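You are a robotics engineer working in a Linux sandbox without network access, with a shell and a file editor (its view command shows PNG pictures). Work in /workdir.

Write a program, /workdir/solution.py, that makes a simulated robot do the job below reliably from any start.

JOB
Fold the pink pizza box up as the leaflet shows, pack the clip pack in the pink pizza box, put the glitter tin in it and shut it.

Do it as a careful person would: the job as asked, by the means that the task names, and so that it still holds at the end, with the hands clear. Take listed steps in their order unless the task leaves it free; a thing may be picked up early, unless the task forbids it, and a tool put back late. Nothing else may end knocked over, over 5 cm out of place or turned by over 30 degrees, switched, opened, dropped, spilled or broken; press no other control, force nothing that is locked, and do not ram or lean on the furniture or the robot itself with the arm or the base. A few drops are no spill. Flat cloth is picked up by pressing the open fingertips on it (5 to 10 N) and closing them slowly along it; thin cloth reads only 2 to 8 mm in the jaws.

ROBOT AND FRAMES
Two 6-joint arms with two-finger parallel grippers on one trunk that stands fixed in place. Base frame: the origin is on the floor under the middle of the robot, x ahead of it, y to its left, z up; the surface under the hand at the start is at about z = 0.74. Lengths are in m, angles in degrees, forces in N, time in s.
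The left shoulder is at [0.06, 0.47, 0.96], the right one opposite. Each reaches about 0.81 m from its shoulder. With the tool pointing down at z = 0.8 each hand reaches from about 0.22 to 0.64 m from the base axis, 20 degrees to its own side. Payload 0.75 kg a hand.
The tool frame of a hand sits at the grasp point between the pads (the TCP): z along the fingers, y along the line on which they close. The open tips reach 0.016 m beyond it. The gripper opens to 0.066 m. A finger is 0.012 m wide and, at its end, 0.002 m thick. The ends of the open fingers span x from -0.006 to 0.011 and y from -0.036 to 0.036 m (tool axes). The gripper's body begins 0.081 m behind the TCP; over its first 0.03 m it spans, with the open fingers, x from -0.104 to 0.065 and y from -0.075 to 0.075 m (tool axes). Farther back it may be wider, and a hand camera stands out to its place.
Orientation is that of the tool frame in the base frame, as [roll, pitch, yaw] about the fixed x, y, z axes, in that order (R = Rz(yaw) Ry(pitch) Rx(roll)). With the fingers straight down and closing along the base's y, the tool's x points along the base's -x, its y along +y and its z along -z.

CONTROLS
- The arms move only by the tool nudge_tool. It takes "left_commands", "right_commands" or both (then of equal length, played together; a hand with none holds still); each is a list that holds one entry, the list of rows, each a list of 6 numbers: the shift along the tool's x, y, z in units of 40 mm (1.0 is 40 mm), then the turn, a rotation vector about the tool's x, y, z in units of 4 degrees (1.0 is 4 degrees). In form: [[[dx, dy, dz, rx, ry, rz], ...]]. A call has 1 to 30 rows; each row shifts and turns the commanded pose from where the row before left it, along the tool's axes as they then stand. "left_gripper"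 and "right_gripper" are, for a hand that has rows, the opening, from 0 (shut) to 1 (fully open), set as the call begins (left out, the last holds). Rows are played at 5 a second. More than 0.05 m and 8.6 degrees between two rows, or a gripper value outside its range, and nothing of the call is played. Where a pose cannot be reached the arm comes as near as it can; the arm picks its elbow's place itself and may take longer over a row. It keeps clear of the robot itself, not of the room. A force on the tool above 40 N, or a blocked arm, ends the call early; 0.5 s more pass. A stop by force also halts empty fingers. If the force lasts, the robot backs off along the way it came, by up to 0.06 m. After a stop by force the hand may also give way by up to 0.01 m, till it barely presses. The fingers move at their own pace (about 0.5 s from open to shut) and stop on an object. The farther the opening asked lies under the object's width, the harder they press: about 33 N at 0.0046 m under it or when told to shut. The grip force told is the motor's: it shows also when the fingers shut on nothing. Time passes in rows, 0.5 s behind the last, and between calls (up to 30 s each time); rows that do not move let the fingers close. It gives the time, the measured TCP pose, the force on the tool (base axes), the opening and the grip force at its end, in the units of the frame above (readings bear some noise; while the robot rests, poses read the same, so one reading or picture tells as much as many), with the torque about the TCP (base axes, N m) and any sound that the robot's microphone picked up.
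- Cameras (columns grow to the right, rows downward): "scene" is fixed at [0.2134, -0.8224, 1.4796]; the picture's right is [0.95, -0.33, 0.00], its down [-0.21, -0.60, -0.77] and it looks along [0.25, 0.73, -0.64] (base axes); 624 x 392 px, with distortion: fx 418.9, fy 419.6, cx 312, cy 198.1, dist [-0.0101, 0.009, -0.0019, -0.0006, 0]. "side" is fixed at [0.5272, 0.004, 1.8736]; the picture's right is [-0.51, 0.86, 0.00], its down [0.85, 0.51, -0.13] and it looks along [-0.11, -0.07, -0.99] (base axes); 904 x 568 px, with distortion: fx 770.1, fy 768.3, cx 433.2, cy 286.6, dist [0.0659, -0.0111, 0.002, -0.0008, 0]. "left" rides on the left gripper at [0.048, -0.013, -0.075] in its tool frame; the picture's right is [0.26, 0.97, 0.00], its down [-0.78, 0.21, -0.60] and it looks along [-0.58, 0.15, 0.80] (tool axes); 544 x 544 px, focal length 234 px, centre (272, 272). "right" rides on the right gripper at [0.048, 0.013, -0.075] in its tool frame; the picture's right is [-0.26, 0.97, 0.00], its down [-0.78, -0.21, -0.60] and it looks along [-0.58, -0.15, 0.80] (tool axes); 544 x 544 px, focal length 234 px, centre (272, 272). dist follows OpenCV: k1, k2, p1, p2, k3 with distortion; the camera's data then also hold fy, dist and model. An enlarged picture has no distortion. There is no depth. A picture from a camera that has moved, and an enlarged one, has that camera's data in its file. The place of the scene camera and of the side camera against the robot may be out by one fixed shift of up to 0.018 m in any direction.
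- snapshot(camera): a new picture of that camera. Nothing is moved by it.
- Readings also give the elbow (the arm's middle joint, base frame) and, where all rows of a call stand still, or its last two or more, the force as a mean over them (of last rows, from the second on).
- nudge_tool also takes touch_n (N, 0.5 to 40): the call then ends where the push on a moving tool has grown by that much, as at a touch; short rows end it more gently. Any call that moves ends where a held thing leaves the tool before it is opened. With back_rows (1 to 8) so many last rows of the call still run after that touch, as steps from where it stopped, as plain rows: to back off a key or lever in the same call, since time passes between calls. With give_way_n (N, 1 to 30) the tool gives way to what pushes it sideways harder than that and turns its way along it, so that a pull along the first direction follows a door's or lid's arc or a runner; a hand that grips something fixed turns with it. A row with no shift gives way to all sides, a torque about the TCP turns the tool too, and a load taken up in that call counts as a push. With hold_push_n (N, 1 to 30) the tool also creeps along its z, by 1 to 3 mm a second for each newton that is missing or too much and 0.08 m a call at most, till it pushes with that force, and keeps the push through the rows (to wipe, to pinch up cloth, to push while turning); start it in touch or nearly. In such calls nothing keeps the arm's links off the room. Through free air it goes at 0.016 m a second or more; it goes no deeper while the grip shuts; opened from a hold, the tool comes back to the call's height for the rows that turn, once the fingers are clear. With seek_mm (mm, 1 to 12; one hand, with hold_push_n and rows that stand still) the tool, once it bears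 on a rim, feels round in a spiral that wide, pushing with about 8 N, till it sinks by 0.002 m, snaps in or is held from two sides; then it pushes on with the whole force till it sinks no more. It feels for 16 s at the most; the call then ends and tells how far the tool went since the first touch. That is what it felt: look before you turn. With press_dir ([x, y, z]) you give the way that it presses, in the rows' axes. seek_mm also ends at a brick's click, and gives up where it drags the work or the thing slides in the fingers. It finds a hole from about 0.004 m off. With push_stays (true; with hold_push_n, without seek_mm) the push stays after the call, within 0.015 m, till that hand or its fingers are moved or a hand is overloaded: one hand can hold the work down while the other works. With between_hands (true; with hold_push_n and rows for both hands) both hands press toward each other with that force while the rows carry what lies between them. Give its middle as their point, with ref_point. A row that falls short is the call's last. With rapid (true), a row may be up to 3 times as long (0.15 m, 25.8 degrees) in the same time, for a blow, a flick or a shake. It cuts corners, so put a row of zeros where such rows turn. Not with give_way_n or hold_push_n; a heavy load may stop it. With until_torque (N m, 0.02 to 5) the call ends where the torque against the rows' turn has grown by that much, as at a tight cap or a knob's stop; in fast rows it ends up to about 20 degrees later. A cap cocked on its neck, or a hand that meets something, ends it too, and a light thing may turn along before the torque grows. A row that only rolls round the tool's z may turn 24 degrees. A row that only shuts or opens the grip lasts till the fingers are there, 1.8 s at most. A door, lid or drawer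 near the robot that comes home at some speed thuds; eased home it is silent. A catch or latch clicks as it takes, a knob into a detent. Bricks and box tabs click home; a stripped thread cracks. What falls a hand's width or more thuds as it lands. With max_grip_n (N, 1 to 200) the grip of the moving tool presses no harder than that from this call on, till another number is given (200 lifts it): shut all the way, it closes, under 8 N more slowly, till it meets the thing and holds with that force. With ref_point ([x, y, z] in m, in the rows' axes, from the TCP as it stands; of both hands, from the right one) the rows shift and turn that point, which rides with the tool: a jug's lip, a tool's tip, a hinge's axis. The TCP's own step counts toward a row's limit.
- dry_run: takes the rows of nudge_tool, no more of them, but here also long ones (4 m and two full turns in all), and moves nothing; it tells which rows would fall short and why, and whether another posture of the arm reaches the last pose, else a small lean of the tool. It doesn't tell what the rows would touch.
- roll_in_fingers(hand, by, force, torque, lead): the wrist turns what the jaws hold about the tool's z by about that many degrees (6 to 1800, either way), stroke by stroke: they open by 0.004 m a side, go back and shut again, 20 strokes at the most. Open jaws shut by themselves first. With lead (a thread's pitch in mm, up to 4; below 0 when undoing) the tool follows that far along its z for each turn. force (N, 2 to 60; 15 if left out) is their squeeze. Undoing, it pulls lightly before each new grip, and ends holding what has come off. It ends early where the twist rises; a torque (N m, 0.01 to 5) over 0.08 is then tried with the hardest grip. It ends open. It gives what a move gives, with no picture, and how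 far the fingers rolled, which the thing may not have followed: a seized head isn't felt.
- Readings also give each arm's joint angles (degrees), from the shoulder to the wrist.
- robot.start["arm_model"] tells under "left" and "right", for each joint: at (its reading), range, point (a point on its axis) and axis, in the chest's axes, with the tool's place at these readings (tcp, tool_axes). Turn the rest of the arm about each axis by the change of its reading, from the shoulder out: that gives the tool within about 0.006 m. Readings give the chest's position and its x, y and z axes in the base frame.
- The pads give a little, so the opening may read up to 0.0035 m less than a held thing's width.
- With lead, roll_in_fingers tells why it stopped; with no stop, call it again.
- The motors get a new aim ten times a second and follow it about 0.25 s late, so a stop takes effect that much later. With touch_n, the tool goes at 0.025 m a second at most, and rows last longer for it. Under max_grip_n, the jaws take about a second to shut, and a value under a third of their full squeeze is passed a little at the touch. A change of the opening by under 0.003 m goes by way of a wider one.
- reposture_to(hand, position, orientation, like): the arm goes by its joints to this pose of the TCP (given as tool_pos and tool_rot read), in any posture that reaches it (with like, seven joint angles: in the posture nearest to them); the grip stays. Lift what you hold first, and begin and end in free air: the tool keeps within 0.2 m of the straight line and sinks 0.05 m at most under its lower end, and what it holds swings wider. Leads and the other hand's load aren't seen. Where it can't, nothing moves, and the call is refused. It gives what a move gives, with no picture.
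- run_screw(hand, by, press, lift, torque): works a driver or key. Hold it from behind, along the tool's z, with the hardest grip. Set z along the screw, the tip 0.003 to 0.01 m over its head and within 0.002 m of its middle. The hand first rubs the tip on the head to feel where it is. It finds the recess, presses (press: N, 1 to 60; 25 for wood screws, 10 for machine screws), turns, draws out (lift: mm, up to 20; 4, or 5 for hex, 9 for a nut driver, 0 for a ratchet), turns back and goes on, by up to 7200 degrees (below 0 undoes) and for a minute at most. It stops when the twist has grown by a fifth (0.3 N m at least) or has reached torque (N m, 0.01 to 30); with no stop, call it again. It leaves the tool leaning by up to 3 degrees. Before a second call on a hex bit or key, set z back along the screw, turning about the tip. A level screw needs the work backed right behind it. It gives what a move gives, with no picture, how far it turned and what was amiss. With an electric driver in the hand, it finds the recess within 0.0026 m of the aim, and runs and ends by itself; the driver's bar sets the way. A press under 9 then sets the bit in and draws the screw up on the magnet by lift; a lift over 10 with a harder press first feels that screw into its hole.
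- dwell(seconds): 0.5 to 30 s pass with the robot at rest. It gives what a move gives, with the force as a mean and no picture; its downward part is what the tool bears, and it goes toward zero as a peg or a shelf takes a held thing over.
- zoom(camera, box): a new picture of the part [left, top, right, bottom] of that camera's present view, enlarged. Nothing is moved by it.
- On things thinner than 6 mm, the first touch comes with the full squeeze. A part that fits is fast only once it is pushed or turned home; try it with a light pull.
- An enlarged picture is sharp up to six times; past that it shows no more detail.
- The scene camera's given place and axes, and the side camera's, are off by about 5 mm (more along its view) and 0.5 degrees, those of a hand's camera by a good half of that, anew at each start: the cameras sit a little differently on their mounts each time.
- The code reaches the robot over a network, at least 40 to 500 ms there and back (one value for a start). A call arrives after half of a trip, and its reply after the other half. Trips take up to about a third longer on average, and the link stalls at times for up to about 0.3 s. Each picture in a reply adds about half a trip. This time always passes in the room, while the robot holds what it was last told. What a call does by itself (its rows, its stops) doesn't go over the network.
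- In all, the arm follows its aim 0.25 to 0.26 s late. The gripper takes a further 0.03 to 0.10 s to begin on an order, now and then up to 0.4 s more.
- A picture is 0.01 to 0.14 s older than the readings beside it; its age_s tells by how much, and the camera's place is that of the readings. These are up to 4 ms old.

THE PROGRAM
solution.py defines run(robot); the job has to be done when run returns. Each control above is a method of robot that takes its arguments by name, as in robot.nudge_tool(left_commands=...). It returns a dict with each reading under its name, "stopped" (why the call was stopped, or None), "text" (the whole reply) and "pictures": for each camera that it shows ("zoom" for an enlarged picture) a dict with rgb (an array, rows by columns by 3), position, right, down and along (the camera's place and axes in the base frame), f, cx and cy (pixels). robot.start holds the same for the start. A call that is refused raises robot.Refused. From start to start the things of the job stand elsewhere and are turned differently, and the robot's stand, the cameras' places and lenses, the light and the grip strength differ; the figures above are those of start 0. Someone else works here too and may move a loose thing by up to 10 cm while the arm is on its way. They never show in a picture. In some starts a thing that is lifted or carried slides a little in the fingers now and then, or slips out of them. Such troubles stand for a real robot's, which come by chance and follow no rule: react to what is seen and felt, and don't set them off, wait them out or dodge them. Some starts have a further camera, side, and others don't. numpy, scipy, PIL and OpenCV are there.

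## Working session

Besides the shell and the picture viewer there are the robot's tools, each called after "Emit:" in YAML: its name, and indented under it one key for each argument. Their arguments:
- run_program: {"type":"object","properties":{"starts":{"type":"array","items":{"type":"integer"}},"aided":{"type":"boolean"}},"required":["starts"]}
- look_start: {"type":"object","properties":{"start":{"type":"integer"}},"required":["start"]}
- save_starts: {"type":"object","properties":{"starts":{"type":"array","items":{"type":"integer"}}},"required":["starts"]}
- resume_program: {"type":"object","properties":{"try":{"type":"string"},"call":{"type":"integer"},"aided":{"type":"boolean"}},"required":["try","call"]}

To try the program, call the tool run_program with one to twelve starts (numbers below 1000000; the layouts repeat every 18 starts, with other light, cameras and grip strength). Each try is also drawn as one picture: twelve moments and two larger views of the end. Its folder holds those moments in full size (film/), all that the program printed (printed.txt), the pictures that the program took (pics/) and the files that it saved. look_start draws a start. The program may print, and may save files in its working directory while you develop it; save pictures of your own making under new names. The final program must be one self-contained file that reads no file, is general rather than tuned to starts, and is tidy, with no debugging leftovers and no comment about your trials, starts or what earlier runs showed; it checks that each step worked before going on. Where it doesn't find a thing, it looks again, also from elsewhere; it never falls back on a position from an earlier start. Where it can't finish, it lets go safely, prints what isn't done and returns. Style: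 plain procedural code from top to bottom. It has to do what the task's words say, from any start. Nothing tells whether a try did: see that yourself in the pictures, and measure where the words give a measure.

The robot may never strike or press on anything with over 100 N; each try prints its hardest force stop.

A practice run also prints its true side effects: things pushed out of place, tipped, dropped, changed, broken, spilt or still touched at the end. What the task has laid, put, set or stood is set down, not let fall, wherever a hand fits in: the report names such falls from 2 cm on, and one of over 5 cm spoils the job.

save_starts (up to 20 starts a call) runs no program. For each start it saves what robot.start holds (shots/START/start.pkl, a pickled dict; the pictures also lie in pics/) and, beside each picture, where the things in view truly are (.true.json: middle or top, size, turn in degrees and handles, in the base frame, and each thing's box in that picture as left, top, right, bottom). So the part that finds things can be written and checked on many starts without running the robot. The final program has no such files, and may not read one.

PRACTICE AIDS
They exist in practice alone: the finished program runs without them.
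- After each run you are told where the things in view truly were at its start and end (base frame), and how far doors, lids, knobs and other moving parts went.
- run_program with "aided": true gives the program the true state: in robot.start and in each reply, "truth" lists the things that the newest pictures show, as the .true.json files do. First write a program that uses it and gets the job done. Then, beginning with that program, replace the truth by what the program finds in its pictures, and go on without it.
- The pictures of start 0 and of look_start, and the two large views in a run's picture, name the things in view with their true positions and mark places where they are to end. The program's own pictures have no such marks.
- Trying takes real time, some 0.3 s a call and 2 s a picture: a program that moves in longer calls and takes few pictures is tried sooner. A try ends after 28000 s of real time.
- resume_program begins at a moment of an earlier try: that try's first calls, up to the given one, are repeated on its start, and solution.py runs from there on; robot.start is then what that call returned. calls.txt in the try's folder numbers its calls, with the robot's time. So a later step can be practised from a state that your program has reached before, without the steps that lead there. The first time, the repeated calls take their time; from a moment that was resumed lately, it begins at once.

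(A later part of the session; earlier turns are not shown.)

Emit:
run_program:
  starts: [17,15]
  aided: true

```text
start 17: the program ran to its end; ended at 540 s after 395 calls; force stops 6, the hardest at 43 N; side effects: gift box lid is still touched; picture: runs/028_start17/film.png
truly, at the start (base frame, m): pink pizza box middle [0.391, -0.077, 0.741], turned 179.0 degrees; clip pack middle [0.44, 0.299, 0.754], turned -63.0 degrees; pink pizza box inside top [0.391, -0.079, 0.743], turned 179.0 degrees; glitter tin middle [0.325, 0.251, 0.754], turned -77.0 degrees; pink pizza box right side middle [0.265, -0.076, 0.741], turned to 0.0 degrees (shut 90.0, open 0.0); pink pizza box front wall middle [0.392, 0.054, 0.741], turned to -0.0 degrees (shut 90.0, open 0.0); pink pizza box right front ear middle [0.266, 0.056, 0.741], turned to -0.0 degrees (shut 90.0, open 0.0); pink pizza box back wall middle [0.39, -0.208, 0.741], turned to -0.0 degrees (shut 90.0, open 0.0); pink pizza box wall top middle [0.392, 0.082, 0.741], turned to -0.0 degrees (shut 90.0, open 0.0); pink pizza box right back ear middle [0.264, -0.207, 0.741], turned to 0.0 degrees (shut 90.0, open 0.0); pink pizza box left side middle [0.517, -0.078, 0.741], turned to 0.0 degrees (shut 90.0, open 0.0); pink pizza box inner wall middle [0.392, 0.109, 0.741], turned to 0.0 degrees (shut 90.0, open 0.0); goods tray middle [0.39, 0.278, 0.745], turned -67.0 degrees; pink pizza box left front ear middle [0.518, 0.054, 0.741], turned to -0.0 degrees (shut 90.0, open 0.0); pink pizza box left back ear middle [0.516, -0.209, 0.741], turned to 0.0 degrees (shut 90.0, open 0.0); pink pizza box lid middle [0.389, -0.334, 0.741], turned to 0.0 degrees (shut 90.0, open 0.0)
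truly, at the end (base frame, m): pink pizza box middle [0.392, -0.043, 0.741], turned -177.0 degrees; clip pack middle [0.373, -0.035, 0.753], turned -1.0 degrees; pink pizza box inside top [0.392, -0.045, 0.743], turned -177.0 degrees; glitter tin middle [0.451, 0.022, 0.753], turned 1.0 degrees; pink pizza box lid middle [0.393, -0.067, 0.864], turned to 21.8 degrees (shut 90.0, open 0.0); pink pizza box lid flap middle [0.389, 0.012, 0.957], turned to -3.2 degrees (shut 90.0, open 0.0); pink pizza box right lid wing middle [0.284, -0.058, 0.857], turned to 54.9 degrees (shut 90.0, open 0.0); pink pizza box inner wall middle [0.385, 0.095, 0.793], turned to 17.0 degrees (shut 90.0, open 0.0); pink pizza box left lid wing middle [0.488, -0.046, 0.854], turned to 93.8 degrees (shut 90.0, open 0.0); pink pizza box back wall middle [0.397, -0.142, 0.765], turned to 109.2 degrees (shut 90.0, open 0.0); pink pizza box front wall middle [0.386, 0.085, 0.753], turned to 28.2 degrees (shut 90.0, open 0.0); pink pizza box wall top middle [0.385, 0.106, 0.768], turned to 70.7 degrees (shut 90.0, open 0.0); pink pizza box left front ear middle [0.477, 0.064, 0.778], turned to 89.9 degrees (shut 90.0, open 0.0); pink pizza box right front ear middle [0.294, 0.055, 0.779], turned to 90.3 degrees (shut 90.0, open 0.0); pink pizza box right back ear middle [0.291, -0.128, 0.77], turned to 149.2 degrees (shut 90.0, open 0.0); pink pizza box right side middle [0.276, -0.049, 0.761], turned to 52.7 degrees (shut 90.0, open 0.0)
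truly, parts that move: pink pizza box right side turns from 90 (shut) to 0 (open) degrees: 0 at the start, 0 to 135 on the way, 52.7 at the end; pink pizza box front wall turns from 90 (shut) to 0 (open) degrees: -0 at the start, -0.3 to 110.2 on the way, 28.2 at the end; pink pizza box right front ear turns from 90 (shut) to 0 (open) degrees: -0 at the start, -1.2 to 165.6 on the way, 90.3 at the end; pink pizza box back wall turns from 90 (shut) to 0 (open) degrees: -0 at the start, -0.6 to 129.9 on the way, 109.2 at the end; pink pizza box wall top turns from 90 (shut) to 0 (open) degrees: -0 at the start, -0 to 133.8 on the way, 70.7 at the end; pink pizza box right back ear turns from 90 (shut) to 0 (open) degrees: 0 at the start, -1.2 to 165.7 on the way, 149.2 at the end; pink pizza box left side turns from 90 (shut) to 0 (open) degrees: 0 at the start, 0 to 136 on the way, 57.5 at the end; pink pizza box inner wall turns from 90 (shut) to 0 (open) degrees: 0 at the start, 0 to 37 on the way, 17 at the end

start 15: the program crashed; ended at 257 s after 150 calls; force stops 0; side effects: gift box front is still touched; gift box inner is still touched; picture: runs/028_start15/film.png
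truly, at the start (base frame, m): pink pizza box middle [0.416, -0.098, 0.741], turned 167.0 degrees; clip pack middle [0.368, 0.289, 0.754], turned 97.0 degrees; pink pizza box inside top [0.416, -0.1, 0.743], turned 167.0 degrees; glitter tin middle [0.492, 0.296, 0.754], turned 83.0 degrees; pink pizza box right side middle [0.293, -0.07, 0.741], turned to 0.0 degrees (shut 90.0, open 0.0); pink pizza box right front ear middle [0.323, 0.059, 0.741], turned to -0.0 degrees (shut 90.0, open 0.0); pink pizza box front wall middle [0.446, 0.029, 0.741], turned to -0.0 degrees (shut 90.0, open 0.0); pink pizza box wall top middle [0.452, 0.057, 0.741], turned to -0.0 degrees (shut 90.0, open 0.0); pink pizza box inner wall middle [0.458, 0.083, 0.741], turned to 0.0 degrees (shut 90.0, open 0.0); goods tray middle [0.423, 0.292, 0.745], turned 93.0 degrees; pink pizza box right back ear middle [0.264, -0.198, 0.741], turned to 0.0 degrees (shut 90.0, open 0.0); pink pizza box back wall middle [0.387, -0.226, 0.741], turned to -0.0 degrees (shut 90.0, open 0.0); pink pizza box left side middle [0.539, -0.127, 0.741], turned to 0.0 degrees (shut 90.0, open 0.0); pink pizza box left front ear middle [0.569, 0.002, 0.741], turned to -0.0 degrees (shut 90.0, open 0.0); pink pizza box left back ear middle [0.51, -0.254, 0.741], turned to 0.0 degrees (shut 90.0, open 0.0); pink pizza box right lid wing middle [0.245, -0.326, 0.741], turned to 0.0 degrees (shut 90.0, open 0.0)
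truly, at the end (base frame, m): pink pizza box middle [0.36, -0.13, 0.741], turned 180.0 degrees; clip pack middle [0.368, 0.289, 0.754], turned 97.0 degrees; pink pizza box inside top [0.36, -0.132, 0.743], turned 180.0 degrees; glitter tin middle [0.492, 0.296, 0.754], turned 83.0 degrees; pink pizza box inner wall middle [0.36, 0.056, 0.742], turned to -0.0 degrees (shut 90.0, open 0.0); pink pizza box wall top middle [0.36, 0.029, 0.741], turned to 1.2 degrees (shut 90.0, open 0.0); pink pizza box front wall middle [0.36, 0.001, 0.741], turned to -0.2 degrees (shut 90.0, open 0.0); pink pizza box right front ear middle [0.276, -0.013, 0.773], turned to 62.3 degrees (shut 90.0, open 0.0); pink pizza box left front ear middle [0.447, -0.017, 0.775], turned to 70.5 degrees (shut 90.0, open 0.0); pink pizza box right side middle [0.251, -0.13, 0.765], turned to 71.7 degrees (shut 90.0, open 0.0); pink pizza box left side middle [0.472, -0.13, 0.764], turned to 65.7 degrees (shut 90.0, open 0.0); goods tray middle [0.423, 0.292, 0.745], turned 93.0 degrees; pink pizza box back wall middle [0.36, -0.261, 0.741], turned to -0.0 degrees (shut 90.0, open 0.0); pink pizza box right back ear middle [0.251, -0.261, 0.765], turned to -0.1 degrees (shut 90.0, open 0.0); pink pizza box left back ear middle [0.472, -0.261, 0.764], turned to -0.4 degrees (shut 90.0, open 0.0); box leaflet middle [0.739, -0.017, 0.873], turned -85.0 degrees
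truly, parts that move: pink pizza box right side turns from 90 (shut) to 0 (open) degrees: 0 at the start, 0 to 132.1 on the way, 71.7 at the end; pink pizza box right front ear turns from 90 (shut) to 0 (open) degrees: -0 at the start, -0 to 120.5 on the way, 62.3 at the end; pink pizza box front wall turns from 90 (shut) to 0 (open) degrees: -0 at the start, -0.2 to -0 on the way, -0.2 at the end; pink pizza box wall top turns from 90 (shut) to 0 (open) degrees: -0 at the start, -0 to 1.2 on the way, 1.2 at the end; pink pizza box inner wall turns from 90 (shut) to 0 (open) degrees: 0 at the start, 0 to 0 on the way, -0 at the end; pink pizza box right back ear turns from 90 (shut) to 0 (open) degrees: 0 at the start, -0.1 to 0.1 on the way, -0.1 at the end; pink pizza box back wall turns from 90 (shut) to 0 (open) degrees: -0 at the start, -0 to 0.2 on the way, -0 at the end; pink pizza box left side turns from 90 (shut) to 0 (open) degrees: 0 at the start, 0 to 134 on the way, 65.7 at the end
Traceback (most recent call last):
  File "solution.py", line 949, in run
    stages(robot,[begin,place,far_side,near_side,front_ears,front_up,front_roll,back_ears,wings,back_up,goods,shut])
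    ~~~~~~^^^^^^^^^^^^^^^^^^^^^^^^^^^^^^^^^^^^^^^^^^^^^^^^^^^^^^^^^^^^^^^^^^^^^^^^^^^^^^^^^^^^^^^^^^^^^^^^^^^^^^^^^^
  File "solution.py", line 405, in stages
    for f in fs: f(); checkpoint(f.__name__)
                 ~^^
  File "solution.py", line 926, in front_up
    park('left'); crease('right','inner',0,12); pin('right',0,-40); look('right')
                  ~~~~~~^^^^^^^^^^^^^^^^^^^^^^
  File "solution.py", line 641, in crease
    expected = max(expected, set_after(stroke(hand, at(*place, 0), out, R, length, max(0, BOX['angles'][name] + BOX['angles']['top'] * (name == 'inner')), min(176, goal / 0.58 + 26), press)))
                                       ~~~~~~^^^^^^^^^^^^^^^^^^^^^^^^^^^^^^^^^^^^^^^^^^^^^^^^^^^^^^^^^^^^^^^^^^^^^^^^^^^^^^^^^^^^^^^^^^^^^^^^^^^^^^^^^^^^^^^^^^^^^^^^^^^^^^^^^^^^^^^^^^^^^^^^
  File "solution.py", line 602, in stroke
    if not move(hand, poses, twist=8.4, grip=min(ARM[hand]['grip'], steps[end, 2] + shift - 0.006), max_grip_n=12 if rest < 5 else 15):
           ~~~~^^^^^^^^^^^^^^^^^^^^^^^^^^^^^^^^^^^^^^^^^^^^^^^^^^^^^^^^^^^^^^^^^^^^^^^^^^^^^^^^^^^^^^^^^^^^^^^^^^^^^^^^^^^^^^^^^^^^^^^
  File "solution.py", line 267, in move
    return play({hand: line(hand, poses, step, twist)}, None if grip is None else {hand: grip}, rest,
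                       ~~~~^^^^^^^^^^^^^^^^^^^^^^^^^^
  File "solution.py", line 205, in line
    raise GiveUp('the %s hand cannot reach %s' % (hand, np.round(p2, 3)))
<run_path>.GiveUp: the right hand cannot reach [0.4 0.1 0.7]
```

```bash
cd /workdir; ls runs | tail -3; for r in $(ls -d runs/* | tail -2); do echo $r; grep -v -E "^(ease|open|grip|easiest)" $r/log.txt | cut -c1-150; done
```

```text
027_start17
028_start15
028_start17
runs/028_start15
left off [-0.2  0.3 -0.1  0.3 -0.7  0.8] mount [ 0.3  1.1 -0.5] [-0.2  0.2 -0. ] foot [-3.3 -1.8  0.4] [ 0.1 -0.2  0. ] chi 0.62
right off [-0.1  0.   0.2  0.1 -2.7 -3.3] mount [-2.2  2.8  0.3] [-0.2 -0.1 -0.1] foot [-8.3  3.5  1.5] [-0.  -0.1 -0. ] chi 0.75
CP begin 26
drag    t62  B374,-126,-5 
CP place 36
SEEN    t71 r 97,-63,53 e-4,-4,-7 F-4,-3,0 w0.2  B374,-127,-5 
a38 r33 w55 t80 r 122,-61,18 e5,-1,-0 F7,4,22 w46.4 far=36 B374,-127,-5 
SEEN    t84 r 131,-59,53 e0,-2,-1 F-3,-2,0 w66.1  B372,-128,-6 
a62 r40 w53 t92 r 114,-61,21 e3,-1,0 F8,3,21 w47.2 far=62 B371,-128,-6 
SEEN    t96 r 126,-62,52 e1,-2,-2 F-3,-2,2 w66.0  B371,-128,-6 
a86 r40 w46 t104 r 99,-61,16 e-3,-1,-1 F-7,-6,31 w35.4 far=98 B371,-128,-6 
a114 r40 w26 t105 r 93,-60,10 e-1,-0,-1 F-3,-1,26 w13.2 far=122 B371,-128,-6 
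a142 r40 w10 t106 r 95,-61,9 e7,-1,4 F8,2,28 w2.5 far=134 B371,-128,-6 
SEEN    t111 r 120,-59,53 e-0,0,-1 F-3,-2,0 w65.7  B370,-128,-6 
CP far_side 67
drag    t130  B391,-125,-2 
SEEN    t139 r -104,-65,56 e-3,-5,-4 F-2,-2,0 w0.1  B391,-125,-2 
a38 r33 w55 t148 r -122,-60,18 e-6,0,0 F-7,-5,26 w45.9 near=37 B391,-125,-2 
SEEN    t153 r -128,-61,54 e-0,-1,-0 F1,2,-2 w65.9  B391,-125,-2 
a64 r40 w53 t160 r -115,-60,21 e-6,-0,1 F-8,-6,29 w44.6 near=61 B392,-125,-2 
SEEN    t165 r -124,-59,53 e0,1,-1 F2,2,-2 w65.8  B392,-124,-2 
a85 r40 w47 t172 r -105,-60,18 e-3,-0,1 F-10,-6,36 w38.2 near=87 B392,-124,-2 
a113 r40 w26 t174 r -97,-60,10 e-3,0,-1 F-4,-2,25 w13.4 near=117 B392,-124,-2 
a141 r40 w10 t175 r -96,-60,8 e-8,0,2 F-9,-5,30 w1.8 near=132 B392,-124,-2 
SEEN    t179 r -119,-60,54 e0,0,-0 F2,3,-2 w65.8  B392,-124,-2 
CP near_side 110
nfe     t200 l -75,105,32 e7,15,-0 F-9,26,13 w0.0 near=92 nfe=120 B393,-121,-2 
seen    t202 l -84,121,88 e2,1,-2 F3,-5,-2 w0.0 near=72 nfe=63 B393,-122,-2 
drag    t220  B362,-128,0 
ffe     t240 l 88,87,28 e1,2,-2 F-5,6,1 w0.0 far=70 ffe=136 B363,-126,0 
seen    t241 l 88,115,88 e-1,-0,-2 F6,-5,-1 w0.0 far=66 ffe=71 B363,-126,0 
CP front_ears 142
SEEN    t252 r 1,161,51 e-2,-6,-9 F-2,-5,-0 w66.0  B360,-130,0 
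runs/028_start17
left off [-0.7 -0.  -0.   1.3  1.6  1.8] mount [ 2.2 -1.5 -2. ] [ 0.1  0.  -0. ] foot [3.3 0.1 0.5] [-0.1  0.1  0. ] chi 0.45
right off [-0.  -0.1  0.3  0.1 -0.7 -1.2] mount [ 4.6  3.1 -1.5] [ 0.  -0.2 -0. ] foot [-1.2  0.5 -0.4] [-0.1 -0.1 -0. ] chi 0.56
CP begin 26
drag    t49  B366,-123,0 
CP place 36
SEEN    t55 r 97,-63,54 e-4,-4,-6 F-2,-3,0 w0.0  B366,-124,0 
a38 r33 w55 t62 r 115,-61,14 e-2,-1,-5 F2,2,23 w37.9 far=8.3 B366,-124,0 
SEEN    t65 r 129,-61,52 e1,-2,-2 F-3,-2,0 w66.0  B366,-124,-1 
a56 r40 w54 t71 r 117,-62,19 e4,-2,-2 F12,6,16 w45.2 far=51 B363,-124,-1 
SEEN    t74 r 131,-58,52 e0,-2,-2 F-3,-2,1 w65.9  B361,-125,-2 
a76 r40 w50 t81 r 110,-60,18 e3,-0,-1 F10,5,20 w43.0 far=76 B361,-125,-2 
SEEN    t84 r 122,-61,52 e-0,-2,-2 F-3,-2,1 w66.2  B361,-125,-2 
a100 r40 w39 t89 r 92,-61,13 e-5,-1,-3 F-6,-4,29 w29.8 far=111 B361,-125,-2 
a122 r40 w22 t90 r 89,-61,9 e-1,-1,-2 F-1,-1,24 w13.8 far=131 B361,-125,-2 
a145 r40 w11 t92 r 91,-61,9 e6,-1,2 F6,4,23 w6.7 far=136 fbe=-1.5 ffe=-1.8 B361,-125,-2 
SEEN    t95 r 115,-62,52 e-0,-2,-2 F-2,-2,1 w66.2  B361,-125,-2 
CP far_side 75
drag    t110  B387,-130,-1 
SEEN    t117 r -105,-64,56 e-3,-5,-4 F-2,-2,0 w0.0  B388,-131,-1 
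a38 r33 w55 t124 r -115,-62,14 e0,-2,-4 F-1,-1,19 w37.9  B388,-131,-1 
SEEN    t127 r -130,-59,53 e-1,1,-1 F1,1,-2 w65.5  B390,-130,-1 
a38 r33 w55 t133 r -120,-62,17 e-5,-2,-1 F-6,-5,26 w46.8 near=37 B390,-130,-1 
SEEN    t137 r -129,-59,54 e-1,1,-0 F2,1,-1 w66.0  B390,-130,-1 
a64 r40 w53 t142 r -116,-62,18 e-6,-2,-1 F-10,-6,30 w45.5 near=59 B390,-130,-1 
SEEN    t147 r -126,-60,54 e-0,-0,-0 F2,2,-1 w65.6  B391,-130,0 
a82 r40 w48 t152 r -111,-62,17 e-8,-2,-1 F-8,-7,26 w38.4 near=77 B391,-129,0 
SEEN    t156 r -123,-60,54 e1,1,-0 F1,1,-1 w65.8  B394,-128,0 
a100 r40 w39 t162 r -94,-62,12 e1,-2,-3 F-2,-1,22 w26.7 near=110 B394,-128,0 
a122 r40 w21 t163 r -91,-62,7 e-2,-2,-2 F-3,-3,23 w10.0 near=130 B394,-128,0 
a144 r40 w12 t164 r -94,-62,7 e-9,-2,1 F-12,-7,32 w2.4 near=135 nfe=-1.2 B394,-128,0 
SEEN    t167 r -120,-60,53 e-0,1,-1 F2,2,-2 w65.8  B398,-126,1 
CP near_side 134
nfe     t185 l -87,89,32 e-5,-1,-1 F-2,4,1 w0.0 near=71 nfe=141 B396,-124,1 
seen    t186 l -85,122,88 e-1,-1,-2 F3,-6,-1 w0.0 near=65 nfe=73 B396,-124,1 
drag    t201  B364,-129,1 
ffe     t217 l 87,85,29 e0,-0,-1 F-4,6,1 w0.0 far=66 ffe=138 B364,-128,1 
seen    t218 l 91,122,88 e-0,1,-2 F4,-4,-1 w0.0 ffe=70 B364,-128,1 
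CP front_ears 166
SEEN    t227 r 2,160,51 e-2,-5,-9 F-3,-5,1 w66.0  B360,-131,1 
a38 r32 w53 t234 r -2,178,18 e-2,2,-1 F1,4,28 w48.1 inner=29 top=9.4 B360,-131,1 
SEEN    t238 r -2,193,53 e-2,1,-3 F-3,-4,0 w65.5  B361,-135,1 
a48 r31 w55 t244 r -2,176,17 e-2,2,-2 F4,7,23 w47.4 inner=37 top=8.6 B360,-137,1 
SEEN    t247 r 0,191,53 e-2,-0,-3 F-2,-5,1 w65.7  B360,-142,2 
CUT stopped in row 4 (left hand): the force on the tool passed its limit at 40 N (the readings are from after the stop); the commanded pose is now the
under   t258 l -1,222,5 e0,0,0 F0,-2,0 w0.0  B361,-141,1 
raised  t261 l 2,62,69 e2,-4,9 F-2,5,8 w0.0 ffe=128 front=102 inner=36 nfe=129 top=23 B362,-145,1 
seen    t263 l -3,196,97 e0,1,-2 F1,-2,-2 w0.0 far=65 ffe=71 front=50 inner=17 nfe=73 top=8.0 B362,-145,1 
CP front_up 197
over    t270 l 2,85,50 e2,-3,8 F-1,6,7 w45.4 ffe=146 front=107 inner=35 nfe=146 top=28 B362,-146,1 
down    t272 l 1,79,37 e1,-6,5 F1,3,7 w45.9 far=62 ffe=166 front=110 inner=34 near=62 nfe=166 top=65 B362,-147,1 
shut    t273 l -1,93,40 e-1,-10,10 F4,-4,1 w12.1 far=60 front=90 inner=13 near=60 top=134 B362,-153,1 
seen    t280 l 0,110,109 e-1,-1,-1 F1,-1,-2 w23.9 ffe=91 front=58 inner=17 nfe=91 top=70 B362,-153,1 
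CP front_roll 207
grasp   t285 l 2,105,26 e2,2,-4 F-4,9,13 w7.8 far=62 front=33 inner=7.4 top=63 B366,-192,1 
fbe     t292 r 107,-80,27 e6,-6,1 F0,-4,2 w0.0 far=92 front=22 top=73 B356,-195,-3 
seen    t293 r 102,-63,90 e-1,-0,-0 F0,-1,-2 w0.0 far=72 front=14 B355,-203,-1 
glide   t297 front=25 top=61 B409,-116,2 
nbe     t303 r -102,-75,26 e-1,-1,-1 F-2,-1,2 w0.0 near=58 nbe=162 B410,-111,1 
seen    t305 r -89,-122,89 e1,-0,-1 F1,1,-2 w0.0 nbe=84 B409,-112,1 
CP back_ears 224
SEEN    t307 r -101,-269,55 e-3,0,-5 F2,1,-1 w0.0  B409,-112,1 
a38 r33 w47 t314 r -113,-271,15 e-6,-1,-0 F-10,-2,22 w38.9 nw=38 B409,-113,1 
SEEN    t317 r -131,-270,53 e-1,-0,-1 F2,2,-2 w66.1  B412,-112,2 
CUT stopped in row 6 (right hand): the force on the tool passed its limit at 40 N (the readings are from after the stop); the commanded pose is now th
SEEN    t327 r -126,-268,49 e1,0,-5 F2,0,-1 w66.3  B419,-109,4 
a98 r40 w39 t334 r -85,-270,13 e4,0,-3 F-1,0,21 w30.0 nw=111 B418,-110,4 
a124 r40 w21 t334 r -82,-270,8 e0,0,-2 F-2,0,20 w13.7 nw=138 B417,-110,4 
a150 r40 w12 t336 r -82,-270,7 e-3,0,-1 F-6,-2,27 w8.6 nw=152 B417,-110,4 
CUT stopped in row 3 (right hand): the force on the tool passed its limit at 43 N (the readings are from after the stop); the commanded pose is now th
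SEEN    t339 r -113,-272,51 e-1,-1,-3 F2,0,-3 w54.3  B421,-108,4 
a116 r40 w44 t346 r -71,-271,14 e-3,-1,-2 F-4,-1,19 w30.1 nw=128 B420,-108,4 
a143 r40 w27 t347 r -67,-271,9 e-5,-1,-2 F-6,-1,20 w13.5 nw=158 B420,-108,4 
a170 r40 w10 t348 r -66,-271,6 e-10,-1,1 F-13,-1,30 w7.5 nw=167 B420,-108,4 
CUT stopped in row 2 (right hand): the force on the tool passed its limit at 40 N (the readings are from after the stop); the commanded pose is now th
SEEN    t352 r -100,-270,52 e-2,-1,-2 F3,1,-1 w28.2 nw=92 B427,-106,5 
SEEN    t355 r -3,-358,55 e-5,1,-5 F-2,-0,0 w28.2  B426,-106,5 
a39 r33 w47 t362 r -2,-376,14 e-2,-5,-2 F1,-4,23 w38.2 flap=35 B426,-106,5 
SEEN    t366 r 0,-387,53 e0,-1,-1 F0,1,-2 w66.2  B426,-105,5 
a72 r40 w49 t372 r -1,-366,18 e-1,-8,-1 F-1,-5,26 w40.7 flap=66 front=28 B426,-105,5 
SEEN    t375 r -0,-377,53 e0,-2,-1 F0,0,-2 w66.2  B427,-105,5 
a101 r40 w38 t381 r -1,-346,12 e-1,3,-2 F0,-0,23 w24.8 flap=115 B426,-105,5 
a126 r40 w21 t383 r -1,-343,8 e-1,-1,-1 F0,-2,29 w11.0 flap=146 B426,-105,5 
a151 r40 w12 t385 r -1,-343,7 e-1,-4,1 F-3,-4,28 w8.3 flap=150 B426,-105,5 
SEEN    t388 r 1,-371,54 e-0,-1,-0 F1,0,-2 w66.0  B427,-105,5 
glide   t391 front=23 top=64 B359,-123,0 
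SEEN    t394 r 92,-272,55 e-5,-2,-5 F-2,0,0 w66.0  B359,-123,0 
a38 r32 w47 t401 r 111,-270,14 e1,0,-2 F8,0,17 w38.5 fw=35 front=24 B357,-123,0 
SEEN    t404 r 133,-266,54 e-0,1,-1 F-2,-0,1 w65.5  B354,-123,-1 
a70 r40 w49 t411 r 100,-268,19 e2,2,-1 F8,0,18 w43.9 fw=70 B353,-123,-1 
SEEN    t415 r 118,-268,54 e-0,-0,-0 F-3,-1,1 w65.8 top=61 B351,-124,-2 
a100 r40 w39 t420 r 83,-269,13 e-3,1,-3 F-1,-1,24 w27.7 fw=115 B351,-124,-2 
a126 r40 w21 t422 r 79,-269,8 e-1,1,-2 F6,-0,18 w11.4 fw=149 B351,-124,-2 
a152 r40 w12 t422 r 79,-269,8 e3,1,1 F7,1,18 w8.8 fw=152 B351,-124,-2 
SEEN    t426 r 109,-270,55 e0,-0,-0 F-3,-1,2 w65.7  B350,-124,-2 
a115 r40 w44 t432 r 66,-269,14 e-3,1,-3 F2,1,19 w31.8 fw=135 B350,-124,-2 
a142 r40 w27 t434 r 61,-269,9 e-1,1,-3 F8,1,16 w14.1 fw=163 B350,-124,-2 
a169 r40 w10 t435 r 59,-270,7 e4,0,1 F8,-1,20 w2.8 fw=172 B350,-124,-2 
SEEN    t438 r 88,-270,55 e-0,-0,0 F-2,0,0 w66.2  B349,-124,-2 
glide   t441 front=17 top=70 B406,-120,1 
CP wings 336
wing    t450 r -98,-321,26 e-1,1,-1 F-0,-0,4 w2.3 front=15 nw=91 top=71 B405,-120,1 
CUT stopped in row 16 (right hand): the held thing left the tool; the commanded pose is now the measured one []
up      t454 r -98,-30,199 e0,0,0 F2,2,0 w0.2 back=3.0 far=70 nw=88 top=73 B409,-117,2 
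back    t457 r -95,-281,133 e1,-2,1 F0,-0,0 w0.2 flap=84 lid=7.4 B409,-117,2 
seen    t460 r -102,-279,200 e1,-2,-0 F1,-1,-1 w30.0  B409,-117,2 
CP back_up 347
take    t474 l 49,389,13 e-1,0,-1 F0,0,2 w48.3 front=30 inner=12 lid=8.7 top=60 B393,-90,1 
put     t481 l -40,9,23 e2,-6,16 F-1,2,15 w48.3 back=4.6 ffe=114 front=21 inner=30 near=65 nfe=112 top=130 B383,-131,4 
take    t493 l -67,343,13 e-2,1,-1 F1,-0,3 w51.4 front=30 inner=17 nfe=91 top=71 B383,-131,4 
put     t499 l 41,34,12 e-1,-1,5 F-1,1,8 w51.0 ffe=60 front=26 top=69 B383,-131,4 
CP goods 367
lid     t516 r 2,-121,76 e2,-5,1 F-1,-3,0 w0.0 back=59 ffe=90 front=5.3 inner=29 lid=33 top=123 B385,-114,4 
lid     t517 r 1,-100,75 e1,-1,1 F0,-2,-1 w0.0 back=74 lid=35 nbe=93 B385,-114,4 
lid     t518 r 0,-92,72 e0,-1,-0 F1,-2,1 w0.0 back=82 lid=34 near=67 nbe=106 B385,-114,4 
lid     t519 r -0,-85,72 e-0,-1,-1 F1,-1,1 w0.0 back=88 lid=32 near=69 nbe=116 B385,-114,4 
lid     t520 r -1,-67,76 e-1,-2,-3 F0,-3,-1 w0.0 back=100 lid=26 near=75 nbe=131 nw=86 B385,-114,4 
lid     t521 r 5,-50,82 e5,-15,-5 F-3,-10,0 w0.0 back=106 front=6.9 near=79 nbe=153 nw=59 B385,-114,4 
CUT stopped in row 4 (left hand): the force on the tool passed its limit at 40 N (the readings are from after the stop); the commanded pose is now the
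lid     t523 r 17,-23,91 e0,0,0 F-0,0,2 w0.0 back=108 ffe=97 front=15 lid=33 near=76 nbe=157 nfe=98 nw=29 B392,-110,7 
lid     t525 r 10,20,94 e10,-16,-3 F-3,-8,4 w0.0 ffe=95 flap=103 front=28 inner=22 lid=35 nfe=95 nw=24 top=102 B385,-77,4 
guide   t529 l 19,86,117 e19,-5,45 F-4,11,1 w0.0 back=116 ffe=90 flap=-34.9 inner=17 lid=13 near=71 nbe=166 nfe=91 nw=36 B382,-52,5 
in      t530 r 14,40,97 e14,-2,25 F-11,-14,30 w0.0 back=124 far=64 lid=4.1 near=64 nw=48 B389,-50,4 
CUT stopped in row 5 (right hand): the force on the tool passed its limit at 40 N (the readings are from after the stop); the commanded pose is now th
press   t533 r 19,44,77 e0,0,0 F-10,-15,35 w0.1 back=130 flap=-17.4 lid=7.3 near=50 nbe=163 nw=52 top=71 B397,-47,4 
free    t536 r -4,54,118 e-4,0,-2 F1,1,-2 w0.0 back=115 flap=-3.4 lid=22 near=52 nbe=156 nw=55 B392,-43,3 
seen    t536  B392,-43,3 
end     t536  B392,-43,3 
CP shut 395
```

```bash
cd /workdir; ls; ls dev tools runs | head -120
```

```text
b.sh
dev
e.sh
lg.sh
mk.sh
pics
runs
s.sh
shots
solution.py
start0
tools
view
dev:
arm.py
box.py
cal0.py
dbg.py
e1.py
e2.py
e3.py
e4.py
e5.py
e6.py
e7.py
e8.py
e9.py
job.py
lib0.py
model0.py
moves.py
s1.py
s2.py
s3.py
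s4.py
s5.py

runs:
002_start0
003_start3
004_start17
005_start15
005_start17
006_start17
007_start17
008_start17
009_start17
010_start17
011_start17
012_start17
013_start17
014_start17
015_start17
016_start17
017_start17
018_start17
019_start17
020_start17
021_start17
022_start17
023_start17
024_start17
025_start17
026_start17
027_start17
028_start15
028_start17

tools:
calib.py
calib2.py
fake.py
fing.py
fitk.py
geo.py
m.py
maps.py
mont.py
ov.py
rect.py
see.py
servo.py
servo2.py
servo3.py
sim.py
```

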